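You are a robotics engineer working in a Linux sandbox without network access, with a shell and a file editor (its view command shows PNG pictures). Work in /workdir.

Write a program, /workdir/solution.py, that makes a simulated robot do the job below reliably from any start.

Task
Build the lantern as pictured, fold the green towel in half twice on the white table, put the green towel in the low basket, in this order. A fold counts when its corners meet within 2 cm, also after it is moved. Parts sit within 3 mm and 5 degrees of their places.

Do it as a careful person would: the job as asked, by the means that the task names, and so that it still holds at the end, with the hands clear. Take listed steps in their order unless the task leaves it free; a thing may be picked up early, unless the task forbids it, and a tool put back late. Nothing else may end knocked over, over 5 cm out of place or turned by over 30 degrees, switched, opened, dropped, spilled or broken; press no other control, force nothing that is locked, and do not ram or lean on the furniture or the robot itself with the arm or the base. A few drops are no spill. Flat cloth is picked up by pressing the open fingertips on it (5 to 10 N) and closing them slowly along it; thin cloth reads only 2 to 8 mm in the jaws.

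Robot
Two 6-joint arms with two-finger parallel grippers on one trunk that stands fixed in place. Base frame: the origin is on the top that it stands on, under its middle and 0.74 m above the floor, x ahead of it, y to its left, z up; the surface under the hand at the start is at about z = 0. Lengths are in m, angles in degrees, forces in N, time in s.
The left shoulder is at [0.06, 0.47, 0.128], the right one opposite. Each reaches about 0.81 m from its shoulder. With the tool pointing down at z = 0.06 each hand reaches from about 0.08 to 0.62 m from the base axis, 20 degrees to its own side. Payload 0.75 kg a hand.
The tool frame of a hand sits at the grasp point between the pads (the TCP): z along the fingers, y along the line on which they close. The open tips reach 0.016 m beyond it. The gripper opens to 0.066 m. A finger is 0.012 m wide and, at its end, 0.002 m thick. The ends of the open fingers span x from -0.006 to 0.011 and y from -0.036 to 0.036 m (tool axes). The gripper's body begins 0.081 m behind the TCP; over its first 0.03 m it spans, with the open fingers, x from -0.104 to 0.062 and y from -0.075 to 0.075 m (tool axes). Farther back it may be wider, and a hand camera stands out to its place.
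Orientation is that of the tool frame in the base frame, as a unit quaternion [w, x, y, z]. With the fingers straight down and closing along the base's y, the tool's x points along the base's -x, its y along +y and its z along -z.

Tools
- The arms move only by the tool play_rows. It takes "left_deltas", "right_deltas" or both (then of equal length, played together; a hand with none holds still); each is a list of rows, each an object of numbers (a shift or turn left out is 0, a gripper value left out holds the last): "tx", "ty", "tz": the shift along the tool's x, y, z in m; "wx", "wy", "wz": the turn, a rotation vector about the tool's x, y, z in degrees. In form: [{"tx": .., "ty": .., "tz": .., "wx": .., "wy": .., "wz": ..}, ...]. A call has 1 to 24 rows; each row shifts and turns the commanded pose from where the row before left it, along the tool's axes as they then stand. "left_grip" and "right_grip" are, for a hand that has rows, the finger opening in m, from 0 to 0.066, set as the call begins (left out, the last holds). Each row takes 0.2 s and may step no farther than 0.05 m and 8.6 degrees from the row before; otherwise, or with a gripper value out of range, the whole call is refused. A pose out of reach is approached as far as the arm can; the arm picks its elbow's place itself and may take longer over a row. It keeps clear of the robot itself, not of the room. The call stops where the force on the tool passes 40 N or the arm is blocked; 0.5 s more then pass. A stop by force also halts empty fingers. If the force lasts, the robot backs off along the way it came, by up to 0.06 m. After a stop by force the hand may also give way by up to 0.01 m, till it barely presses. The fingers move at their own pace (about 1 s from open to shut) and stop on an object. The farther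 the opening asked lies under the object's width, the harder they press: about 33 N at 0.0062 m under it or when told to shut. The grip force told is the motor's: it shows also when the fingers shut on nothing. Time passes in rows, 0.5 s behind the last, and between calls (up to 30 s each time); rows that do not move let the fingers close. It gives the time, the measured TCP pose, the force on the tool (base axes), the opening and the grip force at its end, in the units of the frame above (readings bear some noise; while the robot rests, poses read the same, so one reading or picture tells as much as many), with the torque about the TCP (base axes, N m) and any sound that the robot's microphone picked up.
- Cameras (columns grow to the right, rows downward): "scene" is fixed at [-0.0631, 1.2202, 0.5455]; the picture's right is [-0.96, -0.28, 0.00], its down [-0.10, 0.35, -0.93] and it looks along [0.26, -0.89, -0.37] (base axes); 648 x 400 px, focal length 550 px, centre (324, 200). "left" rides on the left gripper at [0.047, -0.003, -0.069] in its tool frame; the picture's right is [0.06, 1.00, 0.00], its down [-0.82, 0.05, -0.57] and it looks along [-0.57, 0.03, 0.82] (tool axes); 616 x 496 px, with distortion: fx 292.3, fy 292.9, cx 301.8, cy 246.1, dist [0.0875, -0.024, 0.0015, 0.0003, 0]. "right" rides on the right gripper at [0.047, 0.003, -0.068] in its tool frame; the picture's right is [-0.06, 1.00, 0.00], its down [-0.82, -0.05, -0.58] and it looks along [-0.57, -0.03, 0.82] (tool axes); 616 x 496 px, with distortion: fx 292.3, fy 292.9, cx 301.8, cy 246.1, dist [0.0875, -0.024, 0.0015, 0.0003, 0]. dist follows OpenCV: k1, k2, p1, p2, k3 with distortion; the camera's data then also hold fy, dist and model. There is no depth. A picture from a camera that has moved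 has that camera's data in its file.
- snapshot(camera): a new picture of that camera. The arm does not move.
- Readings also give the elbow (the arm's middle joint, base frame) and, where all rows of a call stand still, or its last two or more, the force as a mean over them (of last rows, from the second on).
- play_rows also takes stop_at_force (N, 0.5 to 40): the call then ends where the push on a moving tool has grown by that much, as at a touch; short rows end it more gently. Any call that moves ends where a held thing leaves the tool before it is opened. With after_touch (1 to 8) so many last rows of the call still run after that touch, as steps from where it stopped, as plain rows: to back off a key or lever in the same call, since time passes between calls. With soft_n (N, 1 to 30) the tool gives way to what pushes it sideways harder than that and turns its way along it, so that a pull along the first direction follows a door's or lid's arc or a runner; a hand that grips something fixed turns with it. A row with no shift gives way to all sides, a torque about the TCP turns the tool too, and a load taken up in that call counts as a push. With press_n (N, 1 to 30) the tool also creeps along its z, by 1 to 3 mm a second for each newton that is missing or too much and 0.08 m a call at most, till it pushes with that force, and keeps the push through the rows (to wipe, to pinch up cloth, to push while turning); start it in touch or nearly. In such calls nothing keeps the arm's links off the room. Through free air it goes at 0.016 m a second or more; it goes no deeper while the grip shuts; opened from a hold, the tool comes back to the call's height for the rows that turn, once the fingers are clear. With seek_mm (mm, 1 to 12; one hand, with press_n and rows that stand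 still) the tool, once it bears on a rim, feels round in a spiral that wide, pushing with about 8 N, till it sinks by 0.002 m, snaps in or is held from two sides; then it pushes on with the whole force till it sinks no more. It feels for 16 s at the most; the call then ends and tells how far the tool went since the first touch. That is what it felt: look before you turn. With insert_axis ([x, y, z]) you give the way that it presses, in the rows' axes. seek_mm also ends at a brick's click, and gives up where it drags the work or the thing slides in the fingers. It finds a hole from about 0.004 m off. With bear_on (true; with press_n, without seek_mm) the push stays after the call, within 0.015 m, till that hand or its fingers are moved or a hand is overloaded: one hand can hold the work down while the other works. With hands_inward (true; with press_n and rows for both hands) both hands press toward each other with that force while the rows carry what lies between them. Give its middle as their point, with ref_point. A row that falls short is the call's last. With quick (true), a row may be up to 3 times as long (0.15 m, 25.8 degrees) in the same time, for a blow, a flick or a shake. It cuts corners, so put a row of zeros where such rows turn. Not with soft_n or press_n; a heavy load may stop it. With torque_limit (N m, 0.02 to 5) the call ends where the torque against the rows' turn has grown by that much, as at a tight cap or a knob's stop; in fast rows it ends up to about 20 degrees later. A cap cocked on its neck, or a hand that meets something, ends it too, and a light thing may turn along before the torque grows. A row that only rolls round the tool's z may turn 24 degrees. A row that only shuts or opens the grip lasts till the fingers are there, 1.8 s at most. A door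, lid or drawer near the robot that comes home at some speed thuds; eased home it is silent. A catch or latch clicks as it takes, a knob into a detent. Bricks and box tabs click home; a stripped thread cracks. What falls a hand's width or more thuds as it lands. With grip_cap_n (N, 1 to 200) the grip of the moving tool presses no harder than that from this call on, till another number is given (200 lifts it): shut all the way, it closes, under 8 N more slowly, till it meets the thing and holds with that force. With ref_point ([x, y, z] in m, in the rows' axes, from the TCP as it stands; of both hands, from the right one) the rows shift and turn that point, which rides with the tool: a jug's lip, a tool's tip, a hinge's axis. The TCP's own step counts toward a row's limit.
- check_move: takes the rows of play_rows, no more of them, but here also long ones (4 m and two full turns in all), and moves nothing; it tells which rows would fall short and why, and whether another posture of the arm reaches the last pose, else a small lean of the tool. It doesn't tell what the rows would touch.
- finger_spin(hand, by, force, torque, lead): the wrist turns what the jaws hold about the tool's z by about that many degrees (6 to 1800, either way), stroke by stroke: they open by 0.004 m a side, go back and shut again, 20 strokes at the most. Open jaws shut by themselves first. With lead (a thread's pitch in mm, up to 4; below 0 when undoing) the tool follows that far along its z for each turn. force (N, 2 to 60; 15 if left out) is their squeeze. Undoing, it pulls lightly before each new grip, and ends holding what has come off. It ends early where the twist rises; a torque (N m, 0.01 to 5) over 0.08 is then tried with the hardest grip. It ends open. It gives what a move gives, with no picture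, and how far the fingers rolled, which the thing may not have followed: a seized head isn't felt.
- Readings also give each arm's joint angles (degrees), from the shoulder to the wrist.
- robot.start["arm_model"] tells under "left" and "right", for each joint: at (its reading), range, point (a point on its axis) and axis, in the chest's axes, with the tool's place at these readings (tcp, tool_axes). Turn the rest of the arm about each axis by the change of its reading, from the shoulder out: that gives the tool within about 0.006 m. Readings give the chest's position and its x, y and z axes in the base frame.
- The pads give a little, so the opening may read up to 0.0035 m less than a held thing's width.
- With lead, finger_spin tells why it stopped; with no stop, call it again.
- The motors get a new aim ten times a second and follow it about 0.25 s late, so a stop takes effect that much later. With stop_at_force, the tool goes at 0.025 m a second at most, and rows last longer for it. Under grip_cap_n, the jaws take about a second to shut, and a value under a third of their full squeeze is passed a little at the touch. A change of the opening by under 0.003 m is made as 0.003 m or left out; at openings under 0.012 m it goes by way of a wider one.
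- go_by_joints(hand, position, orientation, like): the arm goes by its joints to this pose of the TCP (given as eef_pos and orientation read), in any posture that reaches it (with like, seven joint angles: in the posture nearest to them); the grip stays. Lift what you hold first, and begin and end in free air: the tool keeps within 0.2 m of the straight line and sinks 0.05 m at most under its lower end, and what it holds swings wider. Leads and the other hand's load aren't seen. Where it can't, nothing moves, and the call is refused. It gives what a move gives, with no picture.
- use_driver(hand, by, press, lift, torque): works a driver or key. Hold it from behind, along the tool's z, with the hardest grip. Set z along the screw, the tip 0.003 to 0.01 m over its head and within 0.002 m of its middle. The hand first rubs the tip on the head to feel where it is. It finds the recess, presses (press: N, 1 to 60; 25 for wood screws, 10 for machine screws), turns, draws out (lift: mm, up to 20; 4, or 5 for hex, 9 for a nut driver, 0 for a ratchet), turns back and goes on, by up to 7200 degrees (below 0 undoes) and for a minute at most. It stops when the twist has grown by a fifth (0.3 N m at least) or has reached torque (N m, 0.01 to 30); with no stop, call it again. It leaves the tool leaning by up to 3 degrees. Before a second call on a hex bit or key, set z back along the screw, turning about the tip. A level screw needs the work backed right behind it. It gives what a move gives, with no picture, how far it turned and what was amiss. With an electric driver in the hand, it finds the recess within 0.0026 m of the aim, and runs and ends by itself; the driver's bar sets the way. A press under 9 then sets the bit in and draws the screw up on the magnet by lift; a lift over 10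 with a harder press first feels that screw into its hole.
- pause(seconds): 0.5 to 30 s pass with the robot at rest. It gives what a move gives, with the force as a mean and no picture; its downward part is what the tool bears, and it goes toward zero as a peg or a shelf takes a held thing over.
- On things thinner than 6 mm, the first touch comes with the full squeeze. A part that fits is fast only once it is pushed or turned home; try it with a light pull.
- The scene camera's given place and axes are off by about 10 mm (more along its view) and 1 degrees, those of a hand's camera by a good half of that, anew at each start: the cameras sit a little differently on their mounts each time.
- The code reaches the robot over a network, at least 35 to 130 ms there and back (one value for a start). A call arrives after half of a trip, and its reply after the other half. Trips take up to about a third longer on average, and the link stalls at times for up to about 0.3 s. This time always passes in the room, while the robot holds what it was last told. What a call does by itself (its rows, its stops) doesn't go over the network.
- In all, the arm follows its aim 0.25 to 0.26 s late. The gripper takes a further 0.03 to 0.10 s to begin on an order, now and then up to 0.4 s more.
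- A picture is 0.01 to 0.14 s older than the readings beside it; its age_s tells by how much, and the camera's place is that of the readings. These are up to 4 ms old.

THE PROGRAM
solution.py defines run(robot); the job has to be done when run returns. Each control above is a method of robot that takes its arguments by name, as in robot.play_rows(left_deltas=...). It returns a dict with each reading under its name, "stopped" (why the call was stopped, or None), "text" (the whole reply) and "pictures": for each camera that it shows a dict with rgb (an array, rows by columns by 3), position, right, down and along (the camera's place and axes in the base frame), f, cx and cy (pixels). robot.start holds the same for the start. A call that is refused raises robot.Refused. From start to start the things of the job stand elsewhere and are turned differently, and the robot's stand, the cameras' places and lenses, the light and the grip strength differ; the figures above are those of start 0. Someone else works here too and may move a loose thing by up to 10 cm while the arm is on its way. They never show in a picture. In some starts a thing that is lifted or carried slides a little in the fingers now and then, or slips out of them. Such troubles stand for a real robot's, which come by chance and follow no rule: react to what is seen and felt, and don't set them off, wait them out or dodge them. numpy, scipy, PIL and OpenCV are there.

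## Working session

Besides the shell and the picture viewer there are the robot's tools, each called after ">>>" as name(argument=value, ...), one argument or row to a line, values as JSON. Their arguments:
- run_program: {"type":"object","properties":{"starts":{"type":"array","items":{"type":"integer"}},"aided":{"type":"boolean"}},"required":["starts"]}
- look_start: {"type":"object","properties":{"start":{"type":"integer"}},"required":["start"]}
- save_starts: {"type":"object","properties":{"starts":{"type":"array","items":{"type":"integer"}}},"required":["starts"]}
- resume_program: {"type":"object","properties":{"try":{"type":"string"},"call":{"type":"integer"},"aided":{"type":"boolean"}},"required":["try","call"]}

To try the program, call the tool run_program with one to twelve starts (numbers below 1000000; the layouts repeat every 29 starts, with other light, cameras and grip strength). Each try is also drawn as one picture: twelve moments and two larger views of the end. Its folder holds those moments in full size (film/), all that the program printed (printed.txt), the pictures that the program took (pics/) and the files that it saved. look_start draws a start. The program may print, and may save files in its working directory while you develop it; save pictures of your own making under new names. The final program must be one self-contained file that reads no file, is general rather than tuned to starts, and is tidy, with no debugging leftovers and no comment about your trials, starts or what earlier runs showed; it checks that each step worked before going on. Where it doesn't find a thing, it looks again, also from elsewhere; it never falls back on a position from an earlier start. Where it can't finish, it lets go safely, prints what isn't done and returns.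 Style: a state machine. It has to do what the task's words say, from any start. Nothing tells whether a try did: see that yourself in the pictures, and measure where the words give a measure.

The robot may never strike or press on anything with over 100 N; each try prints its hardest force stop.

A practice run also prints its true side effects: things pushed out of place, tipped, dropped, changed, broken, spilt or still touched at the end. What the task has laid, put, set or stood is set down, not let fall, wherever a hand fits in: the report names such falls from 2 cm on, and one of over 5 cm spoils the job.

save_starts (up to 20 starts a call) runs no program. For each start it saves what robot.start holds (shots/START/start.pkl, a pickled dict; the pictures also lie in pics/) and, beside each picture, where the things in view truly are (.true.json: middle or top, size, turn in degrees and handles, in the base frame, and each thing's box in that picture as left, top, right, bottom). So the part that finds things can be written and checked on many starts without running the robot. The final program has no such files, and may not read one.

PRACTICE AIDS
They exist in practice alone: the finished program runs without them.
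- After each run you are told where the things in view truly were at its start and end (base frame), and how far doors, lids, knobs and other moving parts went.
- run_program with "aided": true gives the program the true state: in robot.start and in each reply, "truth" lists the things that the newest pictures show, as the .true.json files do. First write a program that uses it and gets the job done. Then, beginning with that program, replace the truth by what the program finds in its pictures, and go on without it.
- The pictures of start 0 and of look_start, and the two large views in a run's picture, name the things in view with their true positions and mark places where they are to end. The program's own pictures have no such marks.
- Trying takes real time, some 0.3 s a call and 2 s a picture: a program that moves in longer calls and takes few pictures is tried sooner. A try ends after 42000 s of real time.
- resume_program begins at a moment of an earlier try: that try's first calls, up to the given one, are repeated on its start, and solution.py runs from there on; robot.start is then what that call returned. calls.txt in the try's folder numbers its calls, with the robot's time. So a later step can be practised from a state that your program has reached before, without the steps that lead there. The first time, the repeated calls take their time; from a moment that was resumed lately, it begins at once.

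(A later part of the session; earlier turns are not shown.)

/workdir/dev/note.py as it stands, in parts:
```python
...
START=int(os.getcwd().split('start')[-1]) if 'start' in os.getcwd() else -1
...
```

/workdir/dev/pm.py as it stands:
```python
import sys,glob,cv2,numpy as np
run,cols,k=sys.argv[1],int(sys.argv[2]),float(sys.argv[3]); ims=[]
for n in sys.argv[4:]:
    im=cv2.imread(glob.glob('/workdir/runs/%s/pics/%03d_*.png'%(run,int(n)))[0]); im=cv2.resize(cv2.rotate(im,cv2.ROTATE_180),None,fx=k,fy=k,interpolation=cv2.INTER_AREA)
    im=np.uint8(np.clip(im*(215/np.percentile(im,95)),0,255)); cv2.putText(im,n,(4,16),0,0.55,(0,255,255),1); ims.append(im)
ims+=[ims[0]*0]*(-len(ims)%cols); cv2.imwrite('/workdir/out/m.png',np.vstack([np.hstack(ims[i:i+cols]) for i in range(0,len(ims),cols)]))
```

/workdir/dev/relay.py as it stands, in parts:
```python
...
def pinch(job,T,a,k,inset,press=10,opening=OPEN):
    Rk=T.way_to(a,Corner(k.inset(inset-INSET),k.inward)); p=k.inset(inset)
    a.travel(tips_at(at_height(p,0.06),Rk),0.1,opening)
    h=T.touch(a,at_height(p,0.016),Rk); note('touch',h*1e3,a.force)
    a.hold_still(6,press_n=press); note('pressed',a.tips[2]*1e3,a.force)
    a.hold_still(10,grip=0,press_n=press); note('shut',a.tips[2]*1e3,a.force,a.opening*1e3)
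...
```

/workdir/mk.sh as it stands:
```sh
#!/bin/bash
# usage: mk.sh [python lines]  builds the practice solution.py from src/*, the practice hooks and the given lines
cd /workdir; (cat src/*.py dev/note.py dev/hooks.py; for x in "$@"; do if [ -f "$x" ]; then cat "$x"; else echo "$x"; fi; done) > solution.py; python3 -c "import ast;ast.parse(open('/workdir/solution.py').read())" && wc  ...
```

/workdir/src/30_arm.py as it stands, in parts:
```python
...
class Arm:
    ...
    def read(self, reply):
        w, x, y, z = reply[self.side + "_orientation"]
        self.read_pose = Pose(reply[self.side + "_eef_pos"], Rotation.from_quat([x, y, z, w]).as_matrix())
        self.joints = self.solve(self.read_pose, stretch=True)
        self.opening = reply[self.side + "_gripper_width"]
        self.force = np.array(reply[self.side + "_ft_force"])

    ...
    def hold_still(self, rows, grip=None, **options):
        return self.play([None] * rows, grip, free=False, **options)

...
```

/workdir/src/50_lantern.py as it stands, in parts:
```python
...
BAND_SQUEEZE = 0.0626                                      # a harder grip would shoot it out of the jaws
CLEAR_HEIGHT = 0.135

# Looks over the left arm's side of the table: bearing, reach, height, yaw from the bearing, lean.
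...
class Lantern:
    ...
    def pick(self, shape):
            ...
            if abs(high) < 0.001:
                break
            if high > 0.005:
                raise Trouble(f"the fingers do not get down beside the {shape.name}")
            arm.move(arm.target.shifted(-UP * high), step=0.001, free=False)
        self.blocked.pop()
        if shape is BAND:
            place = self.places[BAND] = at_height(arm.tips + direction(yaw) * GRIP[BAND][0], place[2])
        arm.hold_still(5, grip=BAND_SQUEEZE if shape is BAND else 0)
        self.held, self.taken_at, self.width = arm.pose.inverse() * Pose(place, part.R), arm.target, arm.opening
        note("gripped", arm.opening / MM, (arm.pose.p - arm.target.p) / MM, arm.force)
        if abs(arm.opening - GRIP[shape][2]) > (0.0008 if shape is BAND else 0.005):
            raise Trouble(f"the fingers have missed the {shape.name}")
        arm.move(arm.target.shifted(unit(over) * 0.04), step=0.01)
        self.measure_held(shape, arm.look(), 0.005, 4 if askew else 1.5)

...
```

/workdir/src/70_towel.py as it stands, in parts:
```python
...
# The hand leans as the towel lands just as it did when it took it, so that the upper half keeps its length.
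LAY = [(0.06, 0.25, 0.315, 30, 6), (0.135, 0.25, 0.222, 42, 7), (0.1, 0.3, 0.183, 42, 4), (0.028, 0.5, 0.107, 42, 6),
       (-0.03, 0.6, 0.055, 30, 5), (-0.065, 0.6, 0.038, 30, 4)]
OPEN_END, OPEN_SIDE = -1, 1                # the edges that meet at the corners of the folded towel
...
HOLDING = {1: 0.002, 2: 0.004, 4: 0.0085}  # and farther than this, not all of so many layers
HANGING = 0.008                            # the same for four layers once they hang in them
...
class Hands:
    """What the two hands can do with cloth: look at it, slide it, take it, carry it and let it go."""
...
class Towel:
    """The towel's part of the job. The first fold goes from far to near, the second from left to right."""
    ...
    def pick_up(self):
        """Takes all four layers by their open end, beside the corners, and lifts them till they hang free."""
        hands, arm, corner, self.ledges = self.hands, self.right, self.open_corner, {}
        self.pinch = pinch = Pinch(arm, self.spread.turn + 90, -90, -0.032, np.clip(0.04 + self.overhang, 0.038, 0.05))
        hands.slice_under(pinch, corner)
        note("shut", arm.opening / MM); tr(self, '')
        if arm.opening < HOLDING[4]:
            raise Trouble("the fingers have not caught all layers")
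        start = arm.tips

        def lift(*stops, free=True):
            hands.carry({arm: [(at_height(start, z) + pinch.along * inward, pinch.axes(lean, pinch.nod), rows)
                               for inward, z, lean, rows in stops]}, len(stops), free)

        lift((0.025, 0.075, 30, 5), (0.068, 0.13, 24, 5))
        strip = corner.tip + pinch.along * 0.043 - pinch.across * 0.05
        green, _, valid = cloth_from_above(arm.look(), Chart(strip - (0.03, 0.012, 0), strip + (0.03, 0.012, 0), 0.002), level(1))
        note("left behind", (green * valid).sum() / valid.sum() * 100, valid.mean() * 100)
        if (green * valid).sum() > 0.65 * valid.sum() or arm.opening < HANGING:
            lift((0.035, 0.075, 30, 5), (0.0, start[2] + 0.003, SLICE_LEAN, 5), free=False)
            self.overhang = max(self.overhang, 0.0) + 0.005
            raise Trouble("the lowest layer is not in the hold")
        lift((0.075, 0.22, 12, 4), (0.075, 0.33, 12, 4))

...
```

>>> resume_program(
  try="220_start408",
  call=179,
)

```text
start 408: the program ran to its end; ended at 303 s after 0 calls; force stops 0; side effects: none; picture: runs/226_start408/film.png
truly, at the start (base frame, m): lantern foot middle [0.176, 0.269, 0.015], turned -8.0 degrees; lantern cup middle [0.418, 0.377, 0.007], turned -84.0 degrees; lantern tealight middle [0.264, 0.118, 0.009], turned -103.0 degrees; lantern glass middle [0.32, 0.317, 0.035], turned 168.0 degrees; lantern band middle [0.5, 0.286, 0.008], turned 100.0 degrees; lantern crown middle [0.318, 0.463, 0.013], turned -140.0 degrees; green towel middle [0.327, -0.092, 0.004], its own corners [[0.229, -0.343, 0.003], [0.35, -0.199, 0.008], [0.408, 0.164, 0.003], [0.349, -0.029, 0.008]], 81% lying open; white table top [0.35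, -0.1, 0.0], turned -90.0 degrees; low basket top [0.388, -0.462, 0.004], turned -91.0 degrees; leaflet middle [0.626, -0.094, 0.133], turned -92.0 degrees; laundry powder box middle [0.7, 0.25, 0.118], turned -90.0 degrees
truly, at the end (base frame, m): lantern foot middle [0.452, 0.481, 0.015], turned -48.0 degrees; lantern cup middle [0.452, 0.481, 0.031], turned -170.0 degrees; lantern tealight middle [0.451, 0.48, 0.037], turned -123.0 degrees; lantern glass middle [0.316, 0.295, 0.035], turned 179.0 degrees; lantern band middle [0.452, 0.479, 0.032], turned 29.0 degrees; lantern crown middle [0.401, 0.462, 0.03], turned 116.0 degrees; green towel middle [0.327, -0.092, 0.004], its own corners [[0.229, -0.343, 0.003], [0.35, -0.199, 0.008], [0.408, 0.164, 0.003], [0.349, -0.029, 0.008]], 81% lying open; white table top [0.35, -0.1, 0.0], turned -90.0 degrees; low basket top [0.388, -0.462, 0.004], turned -91.0 degrees; low basket middle [0.388, -0.462, 0.034], turned -91.0 degrees; parts bin middle [0.395, -0.66, 0.063], turned -90.0 degrees; fabric softener middle [0.7, -0.45, 0.132], turned -90.0 degrees
{'left_gripper_width': 0.0659, 'left_grasp_force': 0.1, 'left_ft_force': [3.1, -1.6, 1.2]}
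```

```bash
cd /workdir; rm -rf runs/22[1-6]_*; L=$(ls runs/220_start412/pics | grep png | cut -c1-3 | awk '$1>=125' | head -42 | tr '\n' ' '); python3 dev/pm.py 220_start412 7 0.36 $L
```

```text
(no output)
```

View /workdir/out/m.png

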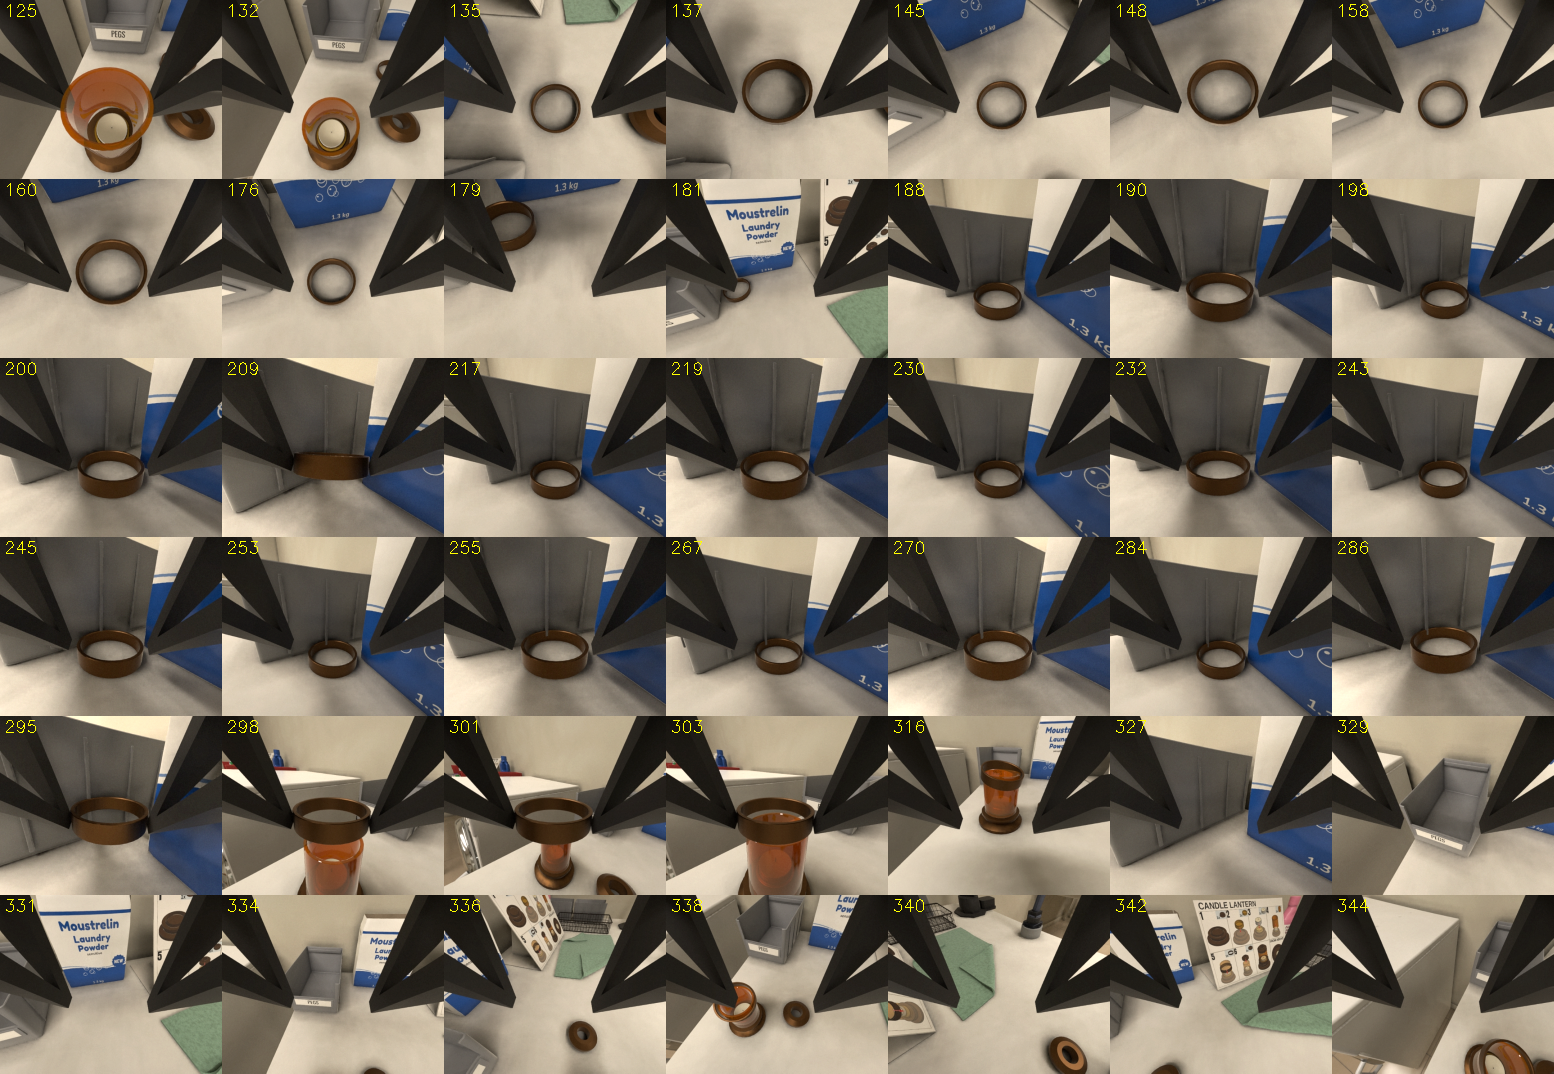

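```bash
cd /workdir; L=$(ls runs/220_start410/pics | grep png | cut -c1-3 | tail -36 | tr '\n' ' '); python3 dev/pm.py 220_start410 6 0.42 $L
```

```text
(no output)
```

View /workdir/out/m.png

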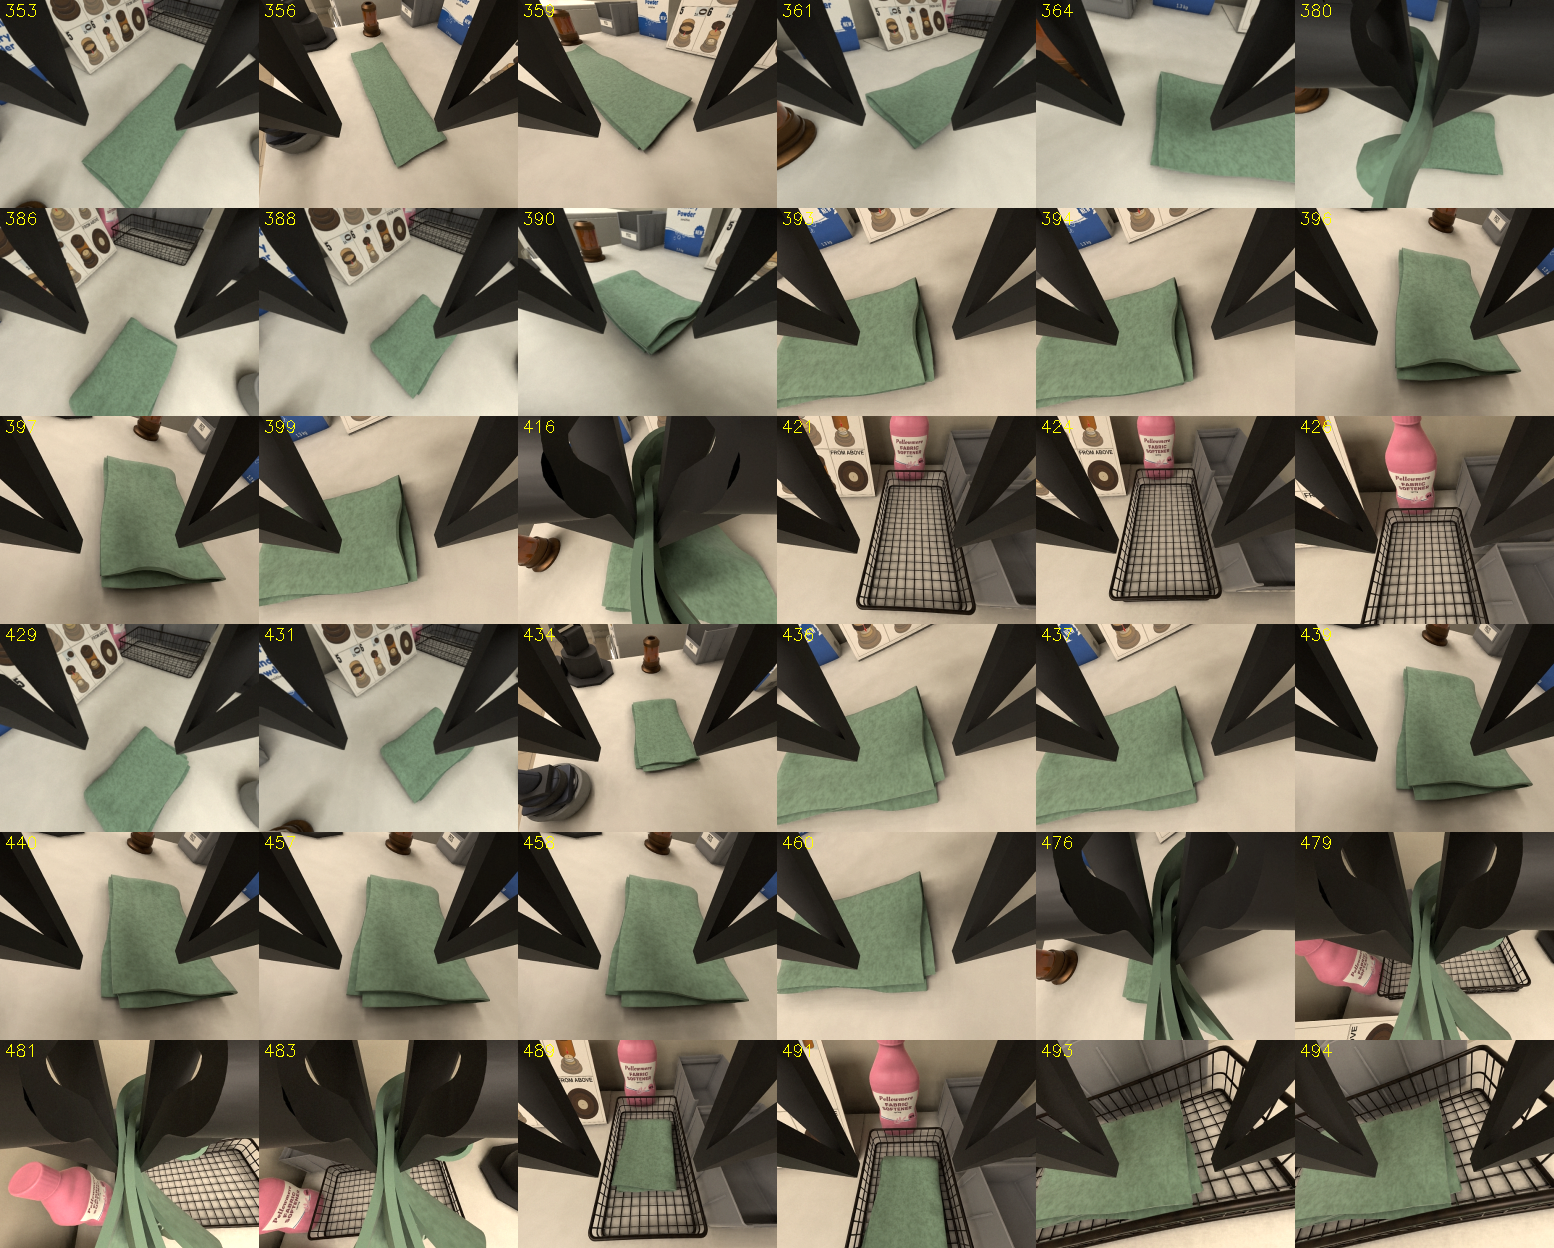

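```bash
cd /workdir; cat > dev/t_low.py <<'E'
import glob,sys,re,numpy as np
rows=[]
def tr(l): return np.array([[int(x) for x in c.split(',')] for c in l.split('|')[0].split()[1:]])
for f in [f for f in sorted(glob.glob('/workdir/runs/*/notes.txt')) if int(f.split('/')[-2][:3])>=int(sys.argv[1])]:
    L=open(f).read().split('\n'); st=''; T=None; m1=None
    for i,l in enumerate(L):
        if l.startswith('=='): st=l.split()[1]
        if l.startswith('TRUTH'): T=tr(l)
        if l.startswith('misfit right'):
            v=[float(x) for x in re.findall(r'-?\d+\.\d*',l)]; m1=v[1]-v[3]
        if l.startswith('pinch') and st=='pick_up_towel' and T is not None:
            d=float(l.split()[3]); nx=' '.join(L[i+1:i+12]).split('==')[0]
            w=re.search(r'shut ([\d.]+)',nx); bad='TROUBLE' in nx
            y=T[:,1]-T[:,1].min()
            rows.append((d-y[0],'%s depth %d short %s lat %s m1 %s w %s %s'%(f.split('/')[-2].replace('_start',':'),d,y,T[:,0]-T[:,0].min(),m1 and round(m1),w and w.group(1),'BAD' if bad else '')))
print(len(rows))
for i,r in enumerate(sorted(rows)):
    if i<22 or 'BAD' in r[1]: print(round(r[0]),r[1])
print(np.percentile([r[0] for r in rows],[10,25,50,75,90]))
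E
python3 dev/t_low.py 168
```

```text
39
14 209:374 depth 40 short [26 15  5  0] lat [2 1 5 0] m1 9 w 10.1 
20 176:339 depth 38 short [18  4  0 11] lat [0 5 7 7] m1 11 w 9.0 
21 209:389 depth 45 short [24 13  0 12] lat [4 0 6 5] m1 10 w 12.1 
22 175:352 depth 38 short [16  5  0 26] lat [ 0  0 18 10] m1 11 w 10.6 
23 176:338 depth 40 short [18  9  0 13] lat [ 0  3 10  3] m1 8 w 9.0 
23 176:343 depth 38 short [15  2  0 17] lat [0 4 9 6] m1 13 w 14.4 
24 209:384 depth 38 short [15  5  0 13] lat [5 1 3 0] m1 8 w 10.4 
24 175:311 depth 38 short [14  0 12 16] lat [7 7 1 0] m1 13 w 10.7 
24 175:331 depth 38 short [14  0  4  9] lat [2 0 0 3] m1 13 w 9.5 
24 175:340 depth 38 short [14  5  0  6] lat [2 0 0 1] m1 10 w 10.7 
24 209:373 depth 38 short [14  3  0 12] lat [0 6 8 7] m1 10 w 10.3 
24 209:381 depth 39 short [15  7  0  6] lat [0 0 7 3] m1 9 w 9.2 
24 209:387 depth 38 short [14  3  0 12] lat [ 4 11 14  0] m1 13 w 9.9 
24 176:334 depth 40 short [16  6  0 11] lat [5 4 0 2] m1 10 w 10.5 
25 175:326 depth 38 short [13  0  6  6] lat [3 2 0 5] m1 12 w 9.3 
25 175:327 depth 38 short [13  0  9 10] lat [0 5 1 2] m1 17 w 9.6 
25 175:332 depth 38 short [13  0  2  7] lat [2 0 1 4] m1 10 w 9.1 
25 176:335 depth 38 short [13  0  1  8] lat [ 6 10  7  0] m1 11 w 10.5 
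25 176:345 depth 42 short [17  0 14 17] lat [ 0  8  5 11] m1 20 w 9.0 
25 209:391 depth 38 short [13  0 10 10] lat [ 5 17  0  0] m1 12 w 9.6 
26 176:341 depth 38 short [12  0 18 15] lat [4 6 0 1] m1 11 w 9.5 
26 209:390 depth 38 short [12  2  0  7] lat [3 9 8 0] m1 10 w 10.6 
28 209:388 depth 38 short [10  0  6 11] lat [14 15  0  1] m1 9 w 8.5 BAD
[22.72 24.   25.   27.   28.  ]
```

```bash
cd /workdir; awk '/== pick_up_towel/{f=1} f' runs/209_start388/notes.txt | grep -v "^#" | cut -c1-125 | head -40; L=$(ls runs/220_start409/pics | grep png | cut -c1-3 | tail -42 | tr '\n' ' '); python3 dev/pm.py 220_start409 7 0.36 $L
```

```text
== pick_up_towel call 390 real 813
corner [172.5 -20.7] 88.7 -16.3 0.97 0.98
pinch right depth 38.0 edge [-1.5 -3.7 -5.2 -3.  -3.9] nod -9 touch 0.9
shut 8.5
TRUTH 173,2,3 175,-8,14 155,-1,18 156,2,23 | rel 18,3 20,-7 1,3 | out 155,-1,18 281,-43,28 348,176,7 211,216,16 top 41 open 0
room 112.2
carried [ 0.3 -1.4 -1.2] 7.6
left behind 0.0 100.0
room 111.8
carried [0.6 0.6 2.9] 7.6
TROUBLE the lowest layer is not in the hold
TRUTH 177,1,3 175,-7,16 154,-3,18 157,1,23 | rel 23,4 21,-4 3,4 | out 154,-3,18 280,-42,33 348,174,5 212,217,12 top 49 open 0
== let_go call 410 real 873
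TRUTH 174,2,3 170,-8,8 151,-3,14 153,2,19 | rel 23,5 19,-5 2,5 | out 151,-3,14 284,-44,23 348,174,4 212,218,11 top 32 open 0.
== find_basket call 413 real 882
basket [ 314. -462.    0.] -1.5 [-0.  74.6 75.5 79.4]
basket [ 374. -465.    0.] 0.5 [63.5 67.7 80.8 86. ]
== look_at_towel call 419 real 893
spread 2 358.3 [251.  85.] -16.6 [151.4  -5.5] [287.5 -52.6] [350.6 177.5] [214.5 220.6]
== even_end call 427 real 902
corner [151.4  -3.5] 76.4 -19.6 0.98 0.99
ledge 10.0
TRUTH 174,2,3 170,-8,8 151,-3,14 153,2,19 | rel 23,5 19,-5 2,5 | out 151,-3,14 284,-44,23 348,174,4 212,218,11 top 32 open 0.
== even_side call 431 real 906
corner [150.4  -2.5] 76.4 -19.6 0.99 0.99
ledge 0.0
TRUTH 174,2,3 170,-8,8 151,-3,14 153,2,19 | rel 23,5 19,-5 2,5 | out 151,-3,14 284,-44,23 348,174,4 212,218,11 top 32 open 0.
== pick_up_towel call 435 real 910
corner [151.4  -2.5] 76.4 -19.6 0.99 0.99
pinch right depth 45.0 edge [ 0.1 -1.9 -3.1 -2.1 -2.9] nod -15 touch 1.4
shut 9.2
TRUTH 165,13,10 160,13,30 139,21,37 144,31,50 | rel 26,-8 21,-8 5,10 | out 139,21,37 258,-36,26 349,172,9 215,220,20 top 52 o
room 103.3
carried [ 1.6 -2.6 -2.4] 8.6
left behind 0.0 100.0
room 119.7
carried [ 1.2  1.6 -4.1] 8.6
TRUTH 185,87,325 181,90,347 161,99,354 167,111,367 | rel 24,-12 20,-9 6,12 | out 161,99,354 278,41,338 318,141,162 176,153,17
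== lay_in_basket call 457 real 976
room 201.5
```

View /workdir/out/m.png

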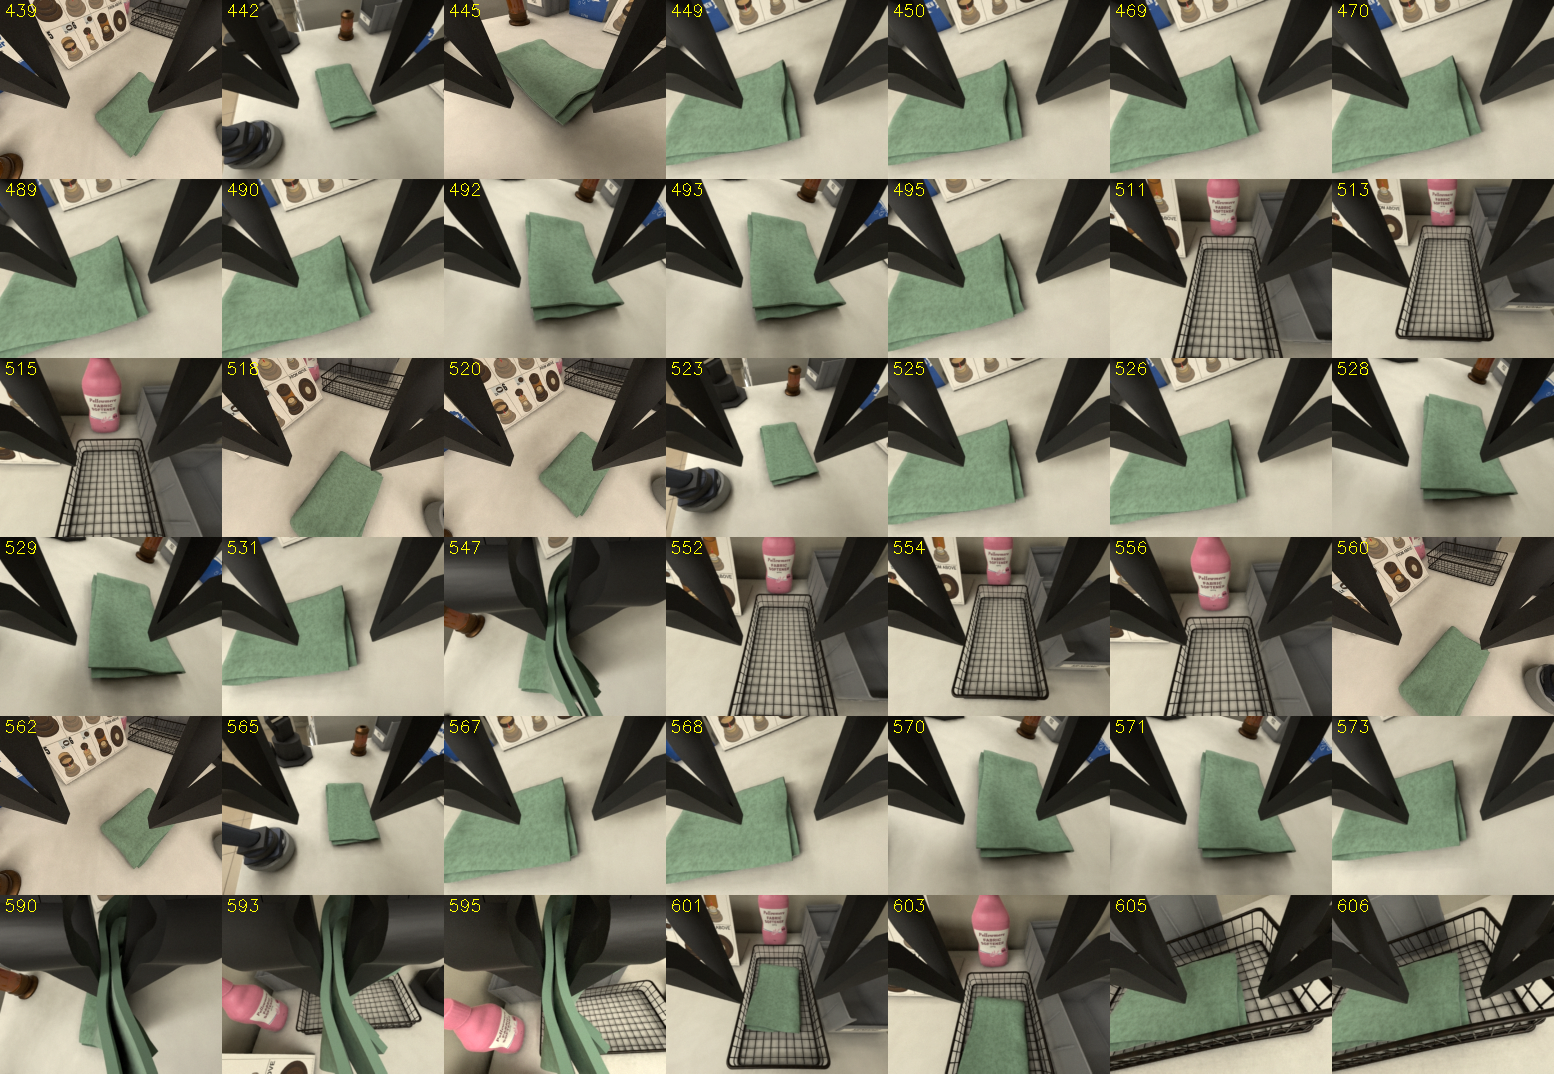

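```bash
cd /workdir; python3 - <<'E'
def sub(f,a,b):
    s=open(f).read(); assert s.count(a)==1,(f,a,s.count(a)); open(f,'w').write(s.replace(a,b))
T='src/70_towel.py'; J='src/90_job.py'; L='src/50_lantern.py'
sub(L,"CLEAR_HEIGHT = 0.135\n","GRIP_FORCE = {TEALIGHT: 20}                                # its foil cup takes no hard grip\nCLEAR_HEIGHT = 0.135\n")
sub(L,"arm.hold_still(5, grip=BAND_SQUEEZE if shape is BAND else 0)","arm.hold_still(6, grip=BAND_SQUEEZE if shape is BAND else 0, grip_cap_n=GRIP_FORCE.get(shape, 200))")
sub(T,'''LAY = [(0.06, 0.25, 0.315, 30, 6), (0.135, 0.25, 0.222, 42, 7), (0.1, 0.3, 0.183, 42, 4), (0.028, 0.5, 0.107, 42, 6),
       (-0.03, 0.6, 0.055, 30, 5), (-0.065, 0.6, 0.038, 30, 4)]''','''LAY = [(0.06, 0.1, 0.315, 30, 6), (0.135, 0.1, 0.222, 42, 7), (0.1, 0.15, 0.183, 42, 4), (0.028, 0.35, 0.107, 42, 6),
       (-0.03, 0.45, 0.055, 30, 5), (-0.065, 0.45, 0.038, 30, 4)]''')
sub(T,'''        if (green * valid).sum() > 0.65 * valid.sum() or arm.opening < HANGING:
''','''        left_behind = (green * valid).sum() > 0.65 * valid.sum()
        if left_behind:                    # the rising fold has pushed that layer aside
            start = start + pinch.across * PUSHED
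        if left_behind or arm.opening < HANGING:
''')
E
cat > dev/p_miss.py <<'E'
PUSHED=0.012*(START%2)
_pu=Towel.pick_up; _touch=Hands.touch; FIRST=[1]
def pu(self):
    if not FIRST: return _pu(self)
    FIRST.pop(); h=HOLDING[4]; HOLDING[4]=0.004
    Hands.touch=lambda s,*a,**k:_touch(s,*a,**k)+0.0035
    try: _pu(self)
    finally: HOLDING[4]=h; Hands.touch=_touch
Towel.pick_up=pu
E
./mk.sh BAIL=13 MEND=True dev/p_miss.py
```

```text
2403 solution.py
```

>>> run_program(
  starts=[404,405,406,407,408,410,411,413],
  aided=true,
)

```text
start 404: the program ran to its end; ended at 882 s after 526 calls; force stops 0; side effects: none; picture: runs/227_start404/film.png
truly, at the start (base frame, m): lantern foot middle [0.14, 0.176, 0.015], turned -114.0 degrees; lantern cup middle [0.246, 0.407, 0.007], turned -132.0 degrees; lantern tealight middle [0.393, 0.273, 0.009], turned -175.0 degrees; lantern glass middle [0.471, 0.173, 0.035], turned -94.0 degrees; lantern band middle [0.121, 0.298, 0.008], turned -161.0 degrees; lantern crown middle [0.375, 0.352, 0.013], turned -119.0 degrees; green towel middle [0.306, -0.111, 0.004], its own corners [[0.189, -0.354, 0.003], [0.321, -0.22, 0.008], [0.408, 0.138, 0.003], [0.334, -0.051, 0.008]], 81% lying open; white table top [0.35, -0.1, 0.0], turned -90.0 degrees; low basket top [0.377, -0.461, 0.004], turned -90.0 degrees; leaflet middle [0.639, -0.081, 0.133], turned -93.0 degrees; laundry powder box middle [0.7, 0.25, 0.118], turned -90.0 degrees; low basket middle [0.377, -0.461, 0.034], turned -90.0 degrees; parts bin middle [0.65, 0.46, 0.063], turned -90.0 degrees
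truly, at the end (base frame, m): lantern foot middle [0.439, 0.455, 0.015], turned -94.0 degrees; lantern glass middle [0.44, 0.455, 0.059], turned -155.0 degrees; lantern crown middle [0.44, 0.455, 0.1], turned -128.0 degrees; green towel middle [0.373, -0.457, 0.016], its own corners [[0.263, -0.397, 0.007], [0.256, -0.401, 0.011], [0.253, -0.392, 0.016], [0.27, -0.386, 0.024]], 29% lying open; white table top [0.35, -0.1, 0.0], turned -90.0 degrees; low basket top [0.377, -0.461, 0.004], turned -90.0 degrees; low basket middle [0.377, -0.461, 0.034], turned -90.0 degrees; parts bin middle [0.395, -0.66, 0.063], turned -90.0 degrees; lid middle [0.7, -0.45, 0.249], turned -90.0 degrees; parts bin middle [0.65, 0.46, 0.063], turned -90.0 degrees; fabric softener middle [0.7, -0.45, 0.132], turned -90.0 degrees
truly, parts that move: washing machine start button slides from 0 (shut) to 2 (open) mm: -0 at the start, -0 to -0 on the way, -0 at the end
pick_part: the fingers have missed the band
pick_part: the fingers have missed the band
pick_up_towel: the lowest layer is not in the hold
Done.

start 405: the program ran to its end; ended at 776 s after 470 calls; force stops 0; side effects: none; picture: runs/227_start405/film.png
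truly, at the start (base frame, m): lantern foot middle [0.198, 0.094, 0.015], turned -130.0 degrees; lantern cup middle [0.166, 0.304, 0.007], turned 25.0 degrees; lantern tealight middle [0.39, 0.308, 0.009], turned 101.0 degrees; lantern glass middle [0.399, 0.39, 0.035], turned -9.0 degrees; lantern band middle [0.545, 0.275, 0.008], turned -8.0 degrees; lantern crown middle [0.272, 0.411, 0.013], turned 103.0 degrees; green towel middle [0.371, -0.112, 0.004], its own corners [[0.237, -0.346, 0.003], [0.378, -0.221, 0.008], [0.489, 0.13, 0.003], [0.402, -0.053, 0.008]], 81% lying open; white table top [0.35, -0.1, 0.0], turned -90.0 degrees; low basket top [0.389, -0.456, 0.004], turned -88.0 degrees; leaflet middle [0.65, -0.079, 0.133], turned -91.0 degrees; low basket middle [0.389, -0.456, 0.034], turned -88.0 degrees; laundry powder box middle [0.7, 0.25, 0.118], turned -90.0 degrees
truly, at the end (base frame, m): lantern foot middle [0.468, 0.477, 0.015], turned -160.0 degrees; lantern glass middle [0.467, 0.477, 0.059], turned -89.0 degrees; lantern band middle [0.468, 0.477, 0.032], turned -48.0 degrees; lantern crown middle [0.466, 0.478, 0.1], turned 23.0 degrees; green towel middle [0.397, -0.455, 0.017], its own corners [[0.301, -0.379, 0.007], [0.296, -0.384, 0.01], [0.289, -0.381, 0.014], [0.3, -0.37, 0.023]], 27% lying open; white table top [0.35, -0.1, 0.0], turned -90.0 degrees; low basket top [0.389, -0.456, 0.004], turned -88.0 degrees; low basket middle [0.389, -0.456, 0.034], turned -88.0 degrees; parts bin middle [0.395, -0.66, 0.063], turned -90.0 degrees; lid middle [0.7, -0.45, 0.249], turned -90.0 degrees; parts bin middle [0.65, 0.46, 0.063], turned -90.0 degrees; fabric softener middle [0.7, -0.45, 0.132], turned -90.0 degrees
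truly, parts that move: washing machine start button slides from 0 (shut) to 2 (open) mm: -0 at the start, -0 to -0 on the way, -0 at the end
pick_part: the cup has been moved
pick_up_towel: the lowest layer is not in the hold
Done.

start 406: the program ran to its end; ended at 767 s after 462 calls; force stops 0; side effects: none; picture: runs/227_start406/film.png
truly, at the start (base frame, m): lantern foot middle [0.202, 0.163, 0.015], turned 112.0 degrees; lantern cup middle [0.057, 0.283, 0.007], turned -40.0 degrees; lantern tealight middle [0.357, 0.383, 0.009], turned 27.0 degrees; lantern glass middle [0.532, 0.204, 0.035], turned 68.0 degrees; lantern band middle [0.513, 0.323, 0.008], turned -103.0 degrees; lantern crown middle [0.386, 0.216, 0.013], turned -1.0 degrees; green towel middle [0.397, -0.118, 0.004], its own corners [[0.274, -0.356, 0.003], [0.409, -0.228, 0.008], [0.504, 0.128, 0.003], [0.426, -0.059, 0.008]], 81% lying open; white table top [0.35, -0.1, 0.0], turned -90.0 degrees; low basket top [0.383, -0.454, 0.004], turned -89.0 degrees; washing machine start button middle [0.214, 0.745, 0.021], slid to -0.0 (shut 0.0, open 0.002); leaflet middle [0.645, -0.074, 0.133], turned -91.0 degrees
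truly, at the end (base frame, m): lantern foot middle [0.434, 0.455, 0.015], turned 132.0 degrees; lantern glass middle [0.435, 0.455, 0.059], turned 108.0 degrees; lantern band middle [0.434, 0.455, 0.032], turned -68.0 degrees; lantern crown middle [0.434, 0.455, 0.1], turned 0.0 degrees; green towel middle [0.393, -0.451, 0.02], its own corners [[0.309, -0.37, 0.007], [0.309, -0.372, 0.021], [0.293, -0.369, 0.026], [0.295, -0.366, 0.031]], 26% lying open; white table top [0.35, -0.1, 0.0], turned -90.0 degrees; low basket top [0.383, -0.454, 0.004], turned -89.0 degrees; low basket middle [0.383, -0.454, 0.034], turned -89.0 degrees; parts bin middle [0.395, -0.66, 0.063], turned -90.0 degrees; lid middle [0.7, -0.45, 0.249], turned -90.0 degrees; parts bin middle [0.65, 0.46, 0.063], turned -90.0 degrees; washing machine start button middle [0.214, 0.745, 0.021], slid to -0.0 (shut 0.0, open 0.002); fabric softener middle [0.7, -0.45, 0.132], turned -90.0 degrees
truly, parts that move: washing machine start button slides from 0 (shut) to 2 (open) mm: -0 at the start, -0 to -0 on the way, -0 at the end; washing machine power button slides from 0 (shut) to 2 (open) mm: -0 at the start, -0 to -0 on the way, -0 at the end
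pick_part: the fingers do not get down beside the glass
pick_up_towel: the lowest layer is not in the hold
Done.

start 407: the program ran to its end; ended at 910 s after 550 calls; force stops 0; side effects: none; picture: runs/227_start407/film.png
truly, at the start (base frame, m): lantern foot middle [0.278, 0.164, 0.015], turned -119.0 degrees; lantern cup middle [0.156, 0.237, 0.007], turned 17.0 degrees; lantern glass middle [0.491, 0.194, 0.035], turned 159.0 degrees; lantern band middle [0.36, 0.308, 0.008], turned 86.0 degrees; lantern crown middle [0.021, 0.215, 0.013], turned 52.0 degrees; green towel middle [0.391, -0.103, 0.004], its own corners [[0.258, -0.337, 0.003], [0.399, -0.212, 0.008], [0.509, 0.139, 0.003], [0.422, -0.044, 0.008]], 81% lying open; white table top [0.35, -0.1, 0.0], turned -90.0 degrees; leaflet middle [0.645, -0.083, 0.133], turned -91.0 degrees; laundry powder box middle [0.7, 0.25, 0.118], turned -90.0 degrees
truly, at the end (base frame, m): lantern foot middle [0.332, 0.427, 0.015], turned -63.0 degrees; lantern glass middle [0.333, 0.427, 0.059], turned 159.0 degrees; lantern band middle [0.333, 0.426, 0.032], turned 112.0 degrees; lantern crown middle [0.333, 0.427, 0.1], turned 146.0 degrees; green towel middle [0.364, -0.456, 0.02], its own corners [[0.265, -0.39, 0.007], [0.268, -0.383, 0.017], [0.26, -0.378, 0.025], [0.27, -0.383, 0.033]], 27% lying open; white table top [0.35, -0.1, 0.0], turned -90.0 degrees; low basket top [0.365, -0.463, 0.004], turned -88.0 degrees; low basket middle [0.365, -0.463, 0.034], turned -88.0 degrees; parts bin middle [0.395, -0.66, 0.063], turned -90.0 degrees; lid middle [0.7, -0.45, 0.249], turned -90.0 degrees; parts bin middle [0.65, 0.46, 0.063], turned -90.0 degrees; washing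 machine start button middle [0.213, 0.745, 0.021], slid to -0.0 (shut 0.0, open 0.002); fabric softener middle [0.7, -0.45, 0.132], turned -90.0 degrees
truly, parts that move: washing machine start button slides from 0 (shut) to 2 (open) mm: -0 at the start, -0 to -0 on the way, -0 at the end; washing machine power button slides from 0 (shut) to 2 (open) mm: -0 at the start, -0 to -0 on the way, -0 at the end
fit_part: the tealight does not go in
pick_up_towel: the lowest layer is not in the hold
Done.

start 408: the program ran to its end; ended at 1261 s after 721 calls; force stops 0; side effects: none; picture: runs/227_start408/film.png
truly, at the start (base frame, m): lantern foot middle [0.176, 0.269, 0.015], turned -8.0 degrees; lantern cup middle [0.418, 0.377, 0.007], turned -84.0 degrees; lantern tealight middle [0.264, 0.118, 0.009], turned -103.0 degrees; lantern glass middle [0.32, 0.317, 0.035], turned 168.0 degrees; lantern band middle [0.5, 0.286, 0.008], turned 100.0 degrees; lantern crown middle [0.318, 0.463, 0.013], turned -140.0 degrees; green towel middle [0.327, -0.092, 0.004], its own corners [[0.229, -0.343, 0.003], [0.35, -0.199, 0.008], [0.408, 0.164, 0.003], [0.349, -0.029, 0.008]], 81% lying open; white table top [0.35, -0.1, 0.0], turned -90.0 degrees; low basket top [0.388, -0.462, 0.004], turned -91.0 degrees; leaflet middle [0.626, -0.094, 0.133], turned -92.0 degrees; laundry powder box middle [0.7, 0.25, 0.118], turned -90.0 degrees
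truly, at the end (base frame, m): lantern foot middle [0.339, 0.322, 0.085], turned -20.0 degrees; lantern cup middle [0.418, 0.377, 0.007], turned -84.0 degrees; lantern tealight middle [0.264, 0.118, 0.009], turned -103.0 degrees; lantern glass middle [0.32, 0.317, 0.035], turned 169.0 degrees; lantern band middle [0.5, 0.286, 0.008], turned 100.0 degrees; lantern crown middle [0.318, 0.463, 0.013], turned -140.0 degrees; green towel middle [0.327, -0.092, 0.004], its own corners [[0.229, -0.343, 0.003], [0.35, -0.199, 0.008], [0.408, 0.164, 0.003], [0.349, -0.029, 0.008]], 81% lying open; white table top [0.35, -0.1, 0.0], turned -90.0 degrees; low basket top [0.388, -0.462, 0.004], turned -91.0 degrees; parts bin middle [0.65, 0.46, 0.063], turned -90.0 degrees; low basket middle [0.388, -0.462, 0.034], turned -91.0 degrees; laundry powder box middle [0.7, 0.25, 0.118], turned -90.0 degrees; parts bin middle [0.395, -0.66, 0.063], turned -90.0 degrees
truly, parts that move: washing machine start button slides from 0 (shut) to 2 (open) mm: -0 at the start, -0 to -0 on the way, -0 at the end
place_foot: stopped in row 4 (left hand): the held thing left the tool
place_foot: stopped in row 12 (left hand): the held thing left the tool
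place_foot: the foot is not in sight
place_foot: the foot is not in sight
place_foot: the foot is not in sight
place_foot: the foot is not in sight
place_foot: the foot is not in sight
place_foot: the foot is not in sight
place_foot: the foot is not in sight
place_foot: the foot is not in sight
place_foot: the foot is not in sight
place_foot: the foot is not in sight
place_foot: the foot is not in sight
place_foot: the foot is not in sight
place_foot: the foot is not in sight
place_foot: the foot is not in sight

start 410: the program ran to its end; ended at 800 s after 499 calls; force stops 0; side effects: none; picture: runs/227_start410/film.png
truly, at the start (base frame, m): lantern foot middle [0.289, 0.175, 0.015], turned -179.0 degrees; lantern cup middle [0.455, 0.323, 0.007], turned 58.0 degrees; lantern tealight middle [0.44, 0.204, 0.009], turned 66.0 degrees; lantern glass middle [0.55, 0.311, 0.035], turned 105.0 degrees; lantern band middle [0.069, 0.245, 0.008], turned 104.0 degrees; lantern crown middle [0.239, 0.35, 0.013], turned -5.0 degrees; green towel middle [0.405, -0.105, 0.004], its own corners [[0.269, -0.338, 0.003], [0.411, -0.214, 0.008], [0.526, 0.135, 0.003], [0.437, -0.047, 0.008]], 81% lying open; white table top [0.35, -0.1, 0.0], turned -90.0 degrees; low basket top [0.455, -0.468, 0.004], turned -91.0 degrees; leaflet middle [0.66, -0.116, 0.133], turned -89.0 degrees; low basket middle [0.455, -0.468, 0.034], turned -91.0 degrees; laundry powder box middle [0.7, 0.25, 0.118], turned -90.0 degrees
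truly, at the end (base frame, m): lantern foot middle [0.333, 0.428, 0.015], turned -129.0 degrees; lantern glass middle [0.334, 0.428, 0.059], turned 105.0 degrees; lantern band middle [0.334, 0.428, 0.032], turned -173.0 degrees; lantern crown middle [0.334, 0.427, 0.1], turned 40.0 degrees; green towel middle [0.453, -0.449, 0.018], its own corners [[0.351, -0.407, 0.007], [0.361, -0.377, 0.007], [0.344, -0.378, 0.019], [0.358, -0.376, 0.054]], 26% lying open; white table top [0.35, -0.1, 0.0], turned -90.0 degrees; low basket top [0.455, -0.468, 0.004], turned -91.0 degrees; low basket middle [0.455, -0.468, 0.034], turned -91.0 degrees; parts bin middle [0.395, -0.66, 0.063], turned -90.0 degrees; lid middle [0.7, -0.45, 0.249], turned -90.0 degrees; parts bin middle [0.65, 0.46, 0.063], turned -90.0 degrees; fabric softener middle [0.7, -0.45, 0.132], turned -90.0 degrees
truly, parts that move: washing machine start button slides from 0 (shut) to 2 (open) mm: -0 at the start, -0 to -0 on the way, -0 at the end
pick_up_towel: the lowest layer is not in the hold
Done.

start 411: the program ran to its end; ended at 1003 s after 611 calls; force stops 0; side effects: none; picture: runs/227_start411/film.png
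truly, at the start (base frame, m): lantern foot middle [0.223, 0.239, 0.015], turned 168.0 degrees; lantern cup middle [0.195, 0.448, 0.007], turned 112.0 degrees; lantern tealight middle [0.483, 0.372, 0.009], turned -81.0 degrees; lantern glass middle [0.462, 0.284, 0.035], turned 114.0 degrees; lantern band middle [0.557, 0.319, 0.008], turned -179.0 degrees; lantern crown middle [0.346, 0.543, 0.013], turned 6.0 degrees; green towel middle [0.371, -0.012, 0.004], its own corners [[0.238, -0.246, 0.003], [0.378, -0.121, 0.008], [0.489, 0.23, 0.003], [0.402, 0.047, 0.008]], 81% lying open; white table top [0.35, 0.0, 0.0], turned -90.0 degrees; low basket top [0.384, -0.358, 0.004], turned -89.0 degrees; leaflet middle [0.64, -0.022, 0.133], turned -95.0 degrees; low basket middle [0.384, -0.358, 0.034], turned -89.0 degrees; laundry powder box middle [0.7, 0.35, 0.118], turned -90.0 degrees
truly, at the end (base frame, m): lantern foot middle [0.467, 0.513, 0.015], turned -171.0 degrees; lantern glass middle [0.468, 0.513, 0.059], turned 105.0 degrees; lantern band middle [0.468, 0.514, 0.032], turned 86.0 degrees; lantern crown middle [0.469, 0.513, 0.1], turned -53.0 degrees; green towel middle [0.393, -0.359, 0.018], its own corners [[0.292, -0.288, 0.007], [0.309, -0.282, 0.012], [0.298, -0.273, 0.014], [0.3, -0.269, 0.029]], 27% lying open; white table top [0.35, 0.0, 0.0], turned -90.0 degrees; low basket top [0.384, -0.358, 0.004], turned -89.0 degrees; low basket middle [0.384, -0.358, 0.034], turned -89.0 degrees; parts bin middle [0.395, -0.56, 0.063], turned -90.0 degrees; fabric softener middle [0.7, -0.35, 0.132], turned -90.0 degrees; laundry powder box middle [0.701, 0.35, 0.118], turned -89.0 degrees
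check_fold: the corners do not meet
pick_up_towel: the lowest layer is not in the hold
pick_up_towel: the fingers have not caught all layers
Done.

start 413: the program ran to its end; ended at 814 s after 502 calls; force stops 0; side effects: none; picture: runs/227_start413/film.png
truly, at the start (base frame, m): lantern foot middle [0.139, 0.131, 0.015], turned 148.0 degrees; lantern cup middle [0.267, 0.408, 0.007], turned -86.0 degrees; lantern tealight middle [0.35, 0.235, 0.009], turned -60.0 degrees; lantern glass middle [0.539, 0.198, 0.035], turned 155.0 degrees; lantern band middle [0.445, 0.315, 0.008], turned 156.0 degrees; lantern crown middle [0.174, 0.343, 0.013], turned 86.0 degrees; green towel middle [0.371, -0.112, 0.004], its own corners [[0.238, -0.346, 0.003], [0.378, -0.221, 0.008], [0.489, 0.13, 0.003], [0.402, -0.053, 0.008]], 81% lying open; white table top [0.35, -0.1, 0.0], turned -90.0 degrees; low basket top [0.408, -0.45, 0.004], turned -89.0 degrees; leaflet middle [0.653, -0.1, 0.133], turned -87.0 degrees; laundry powder box middle [0.7, 0.25, 0.118], turned -90.0 degrees
truly, at the end (base frame, m): lantern foot middle [0.38, 0.42, 0.015], turned -141.0 degrees; lantern glass middle [0.381, 0.421, 0.059], turned 176.0 degrees; lantern band middle [0.381, 0.421, 0.032], turned 171.0 degrees; lantern crown middle [0.381, 0.421, 0.1], turned 126.0 degrees; green towel middle [0.424, -0.446, 0.02], its own corners [[0.49, -0.359, 0.01], [0.324, -0.375, 0.007], [0.305, -0.373, 0.01], [0.314, -0.364, 0.017]], 27% lying open; white table top [0.35, -0.1, 0.0], turned -90.0 degrees; low basket top [0.408, -0.45, 0.004], turned -89.0 degrees; low basket middle [0.408, -0.45, 0.034], turned -89.0 degrees; parts bin middle [0.395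, -0.66, 0.063], turned -90.0 degrees; parts bin middle [0.65, 0.46, 0.063], turned -90.0 degrees; fabric softener middle [0.7, -0.45, 0.132], turned -90.0 degrees
truly, parts that move: washing machine start button slides from 0 (shut) to 2 (open) mm: -0 at the start, -0 to -0 on the way, -0 at the end
pick_part: stopped in row 5 (left hand): the held thing left the tool
pick_part: the fingers have missed the band
pick_up_towel: the lowest layer is not in the hold
pick_up_towel: the fingers have not caught all layers
Done.
```

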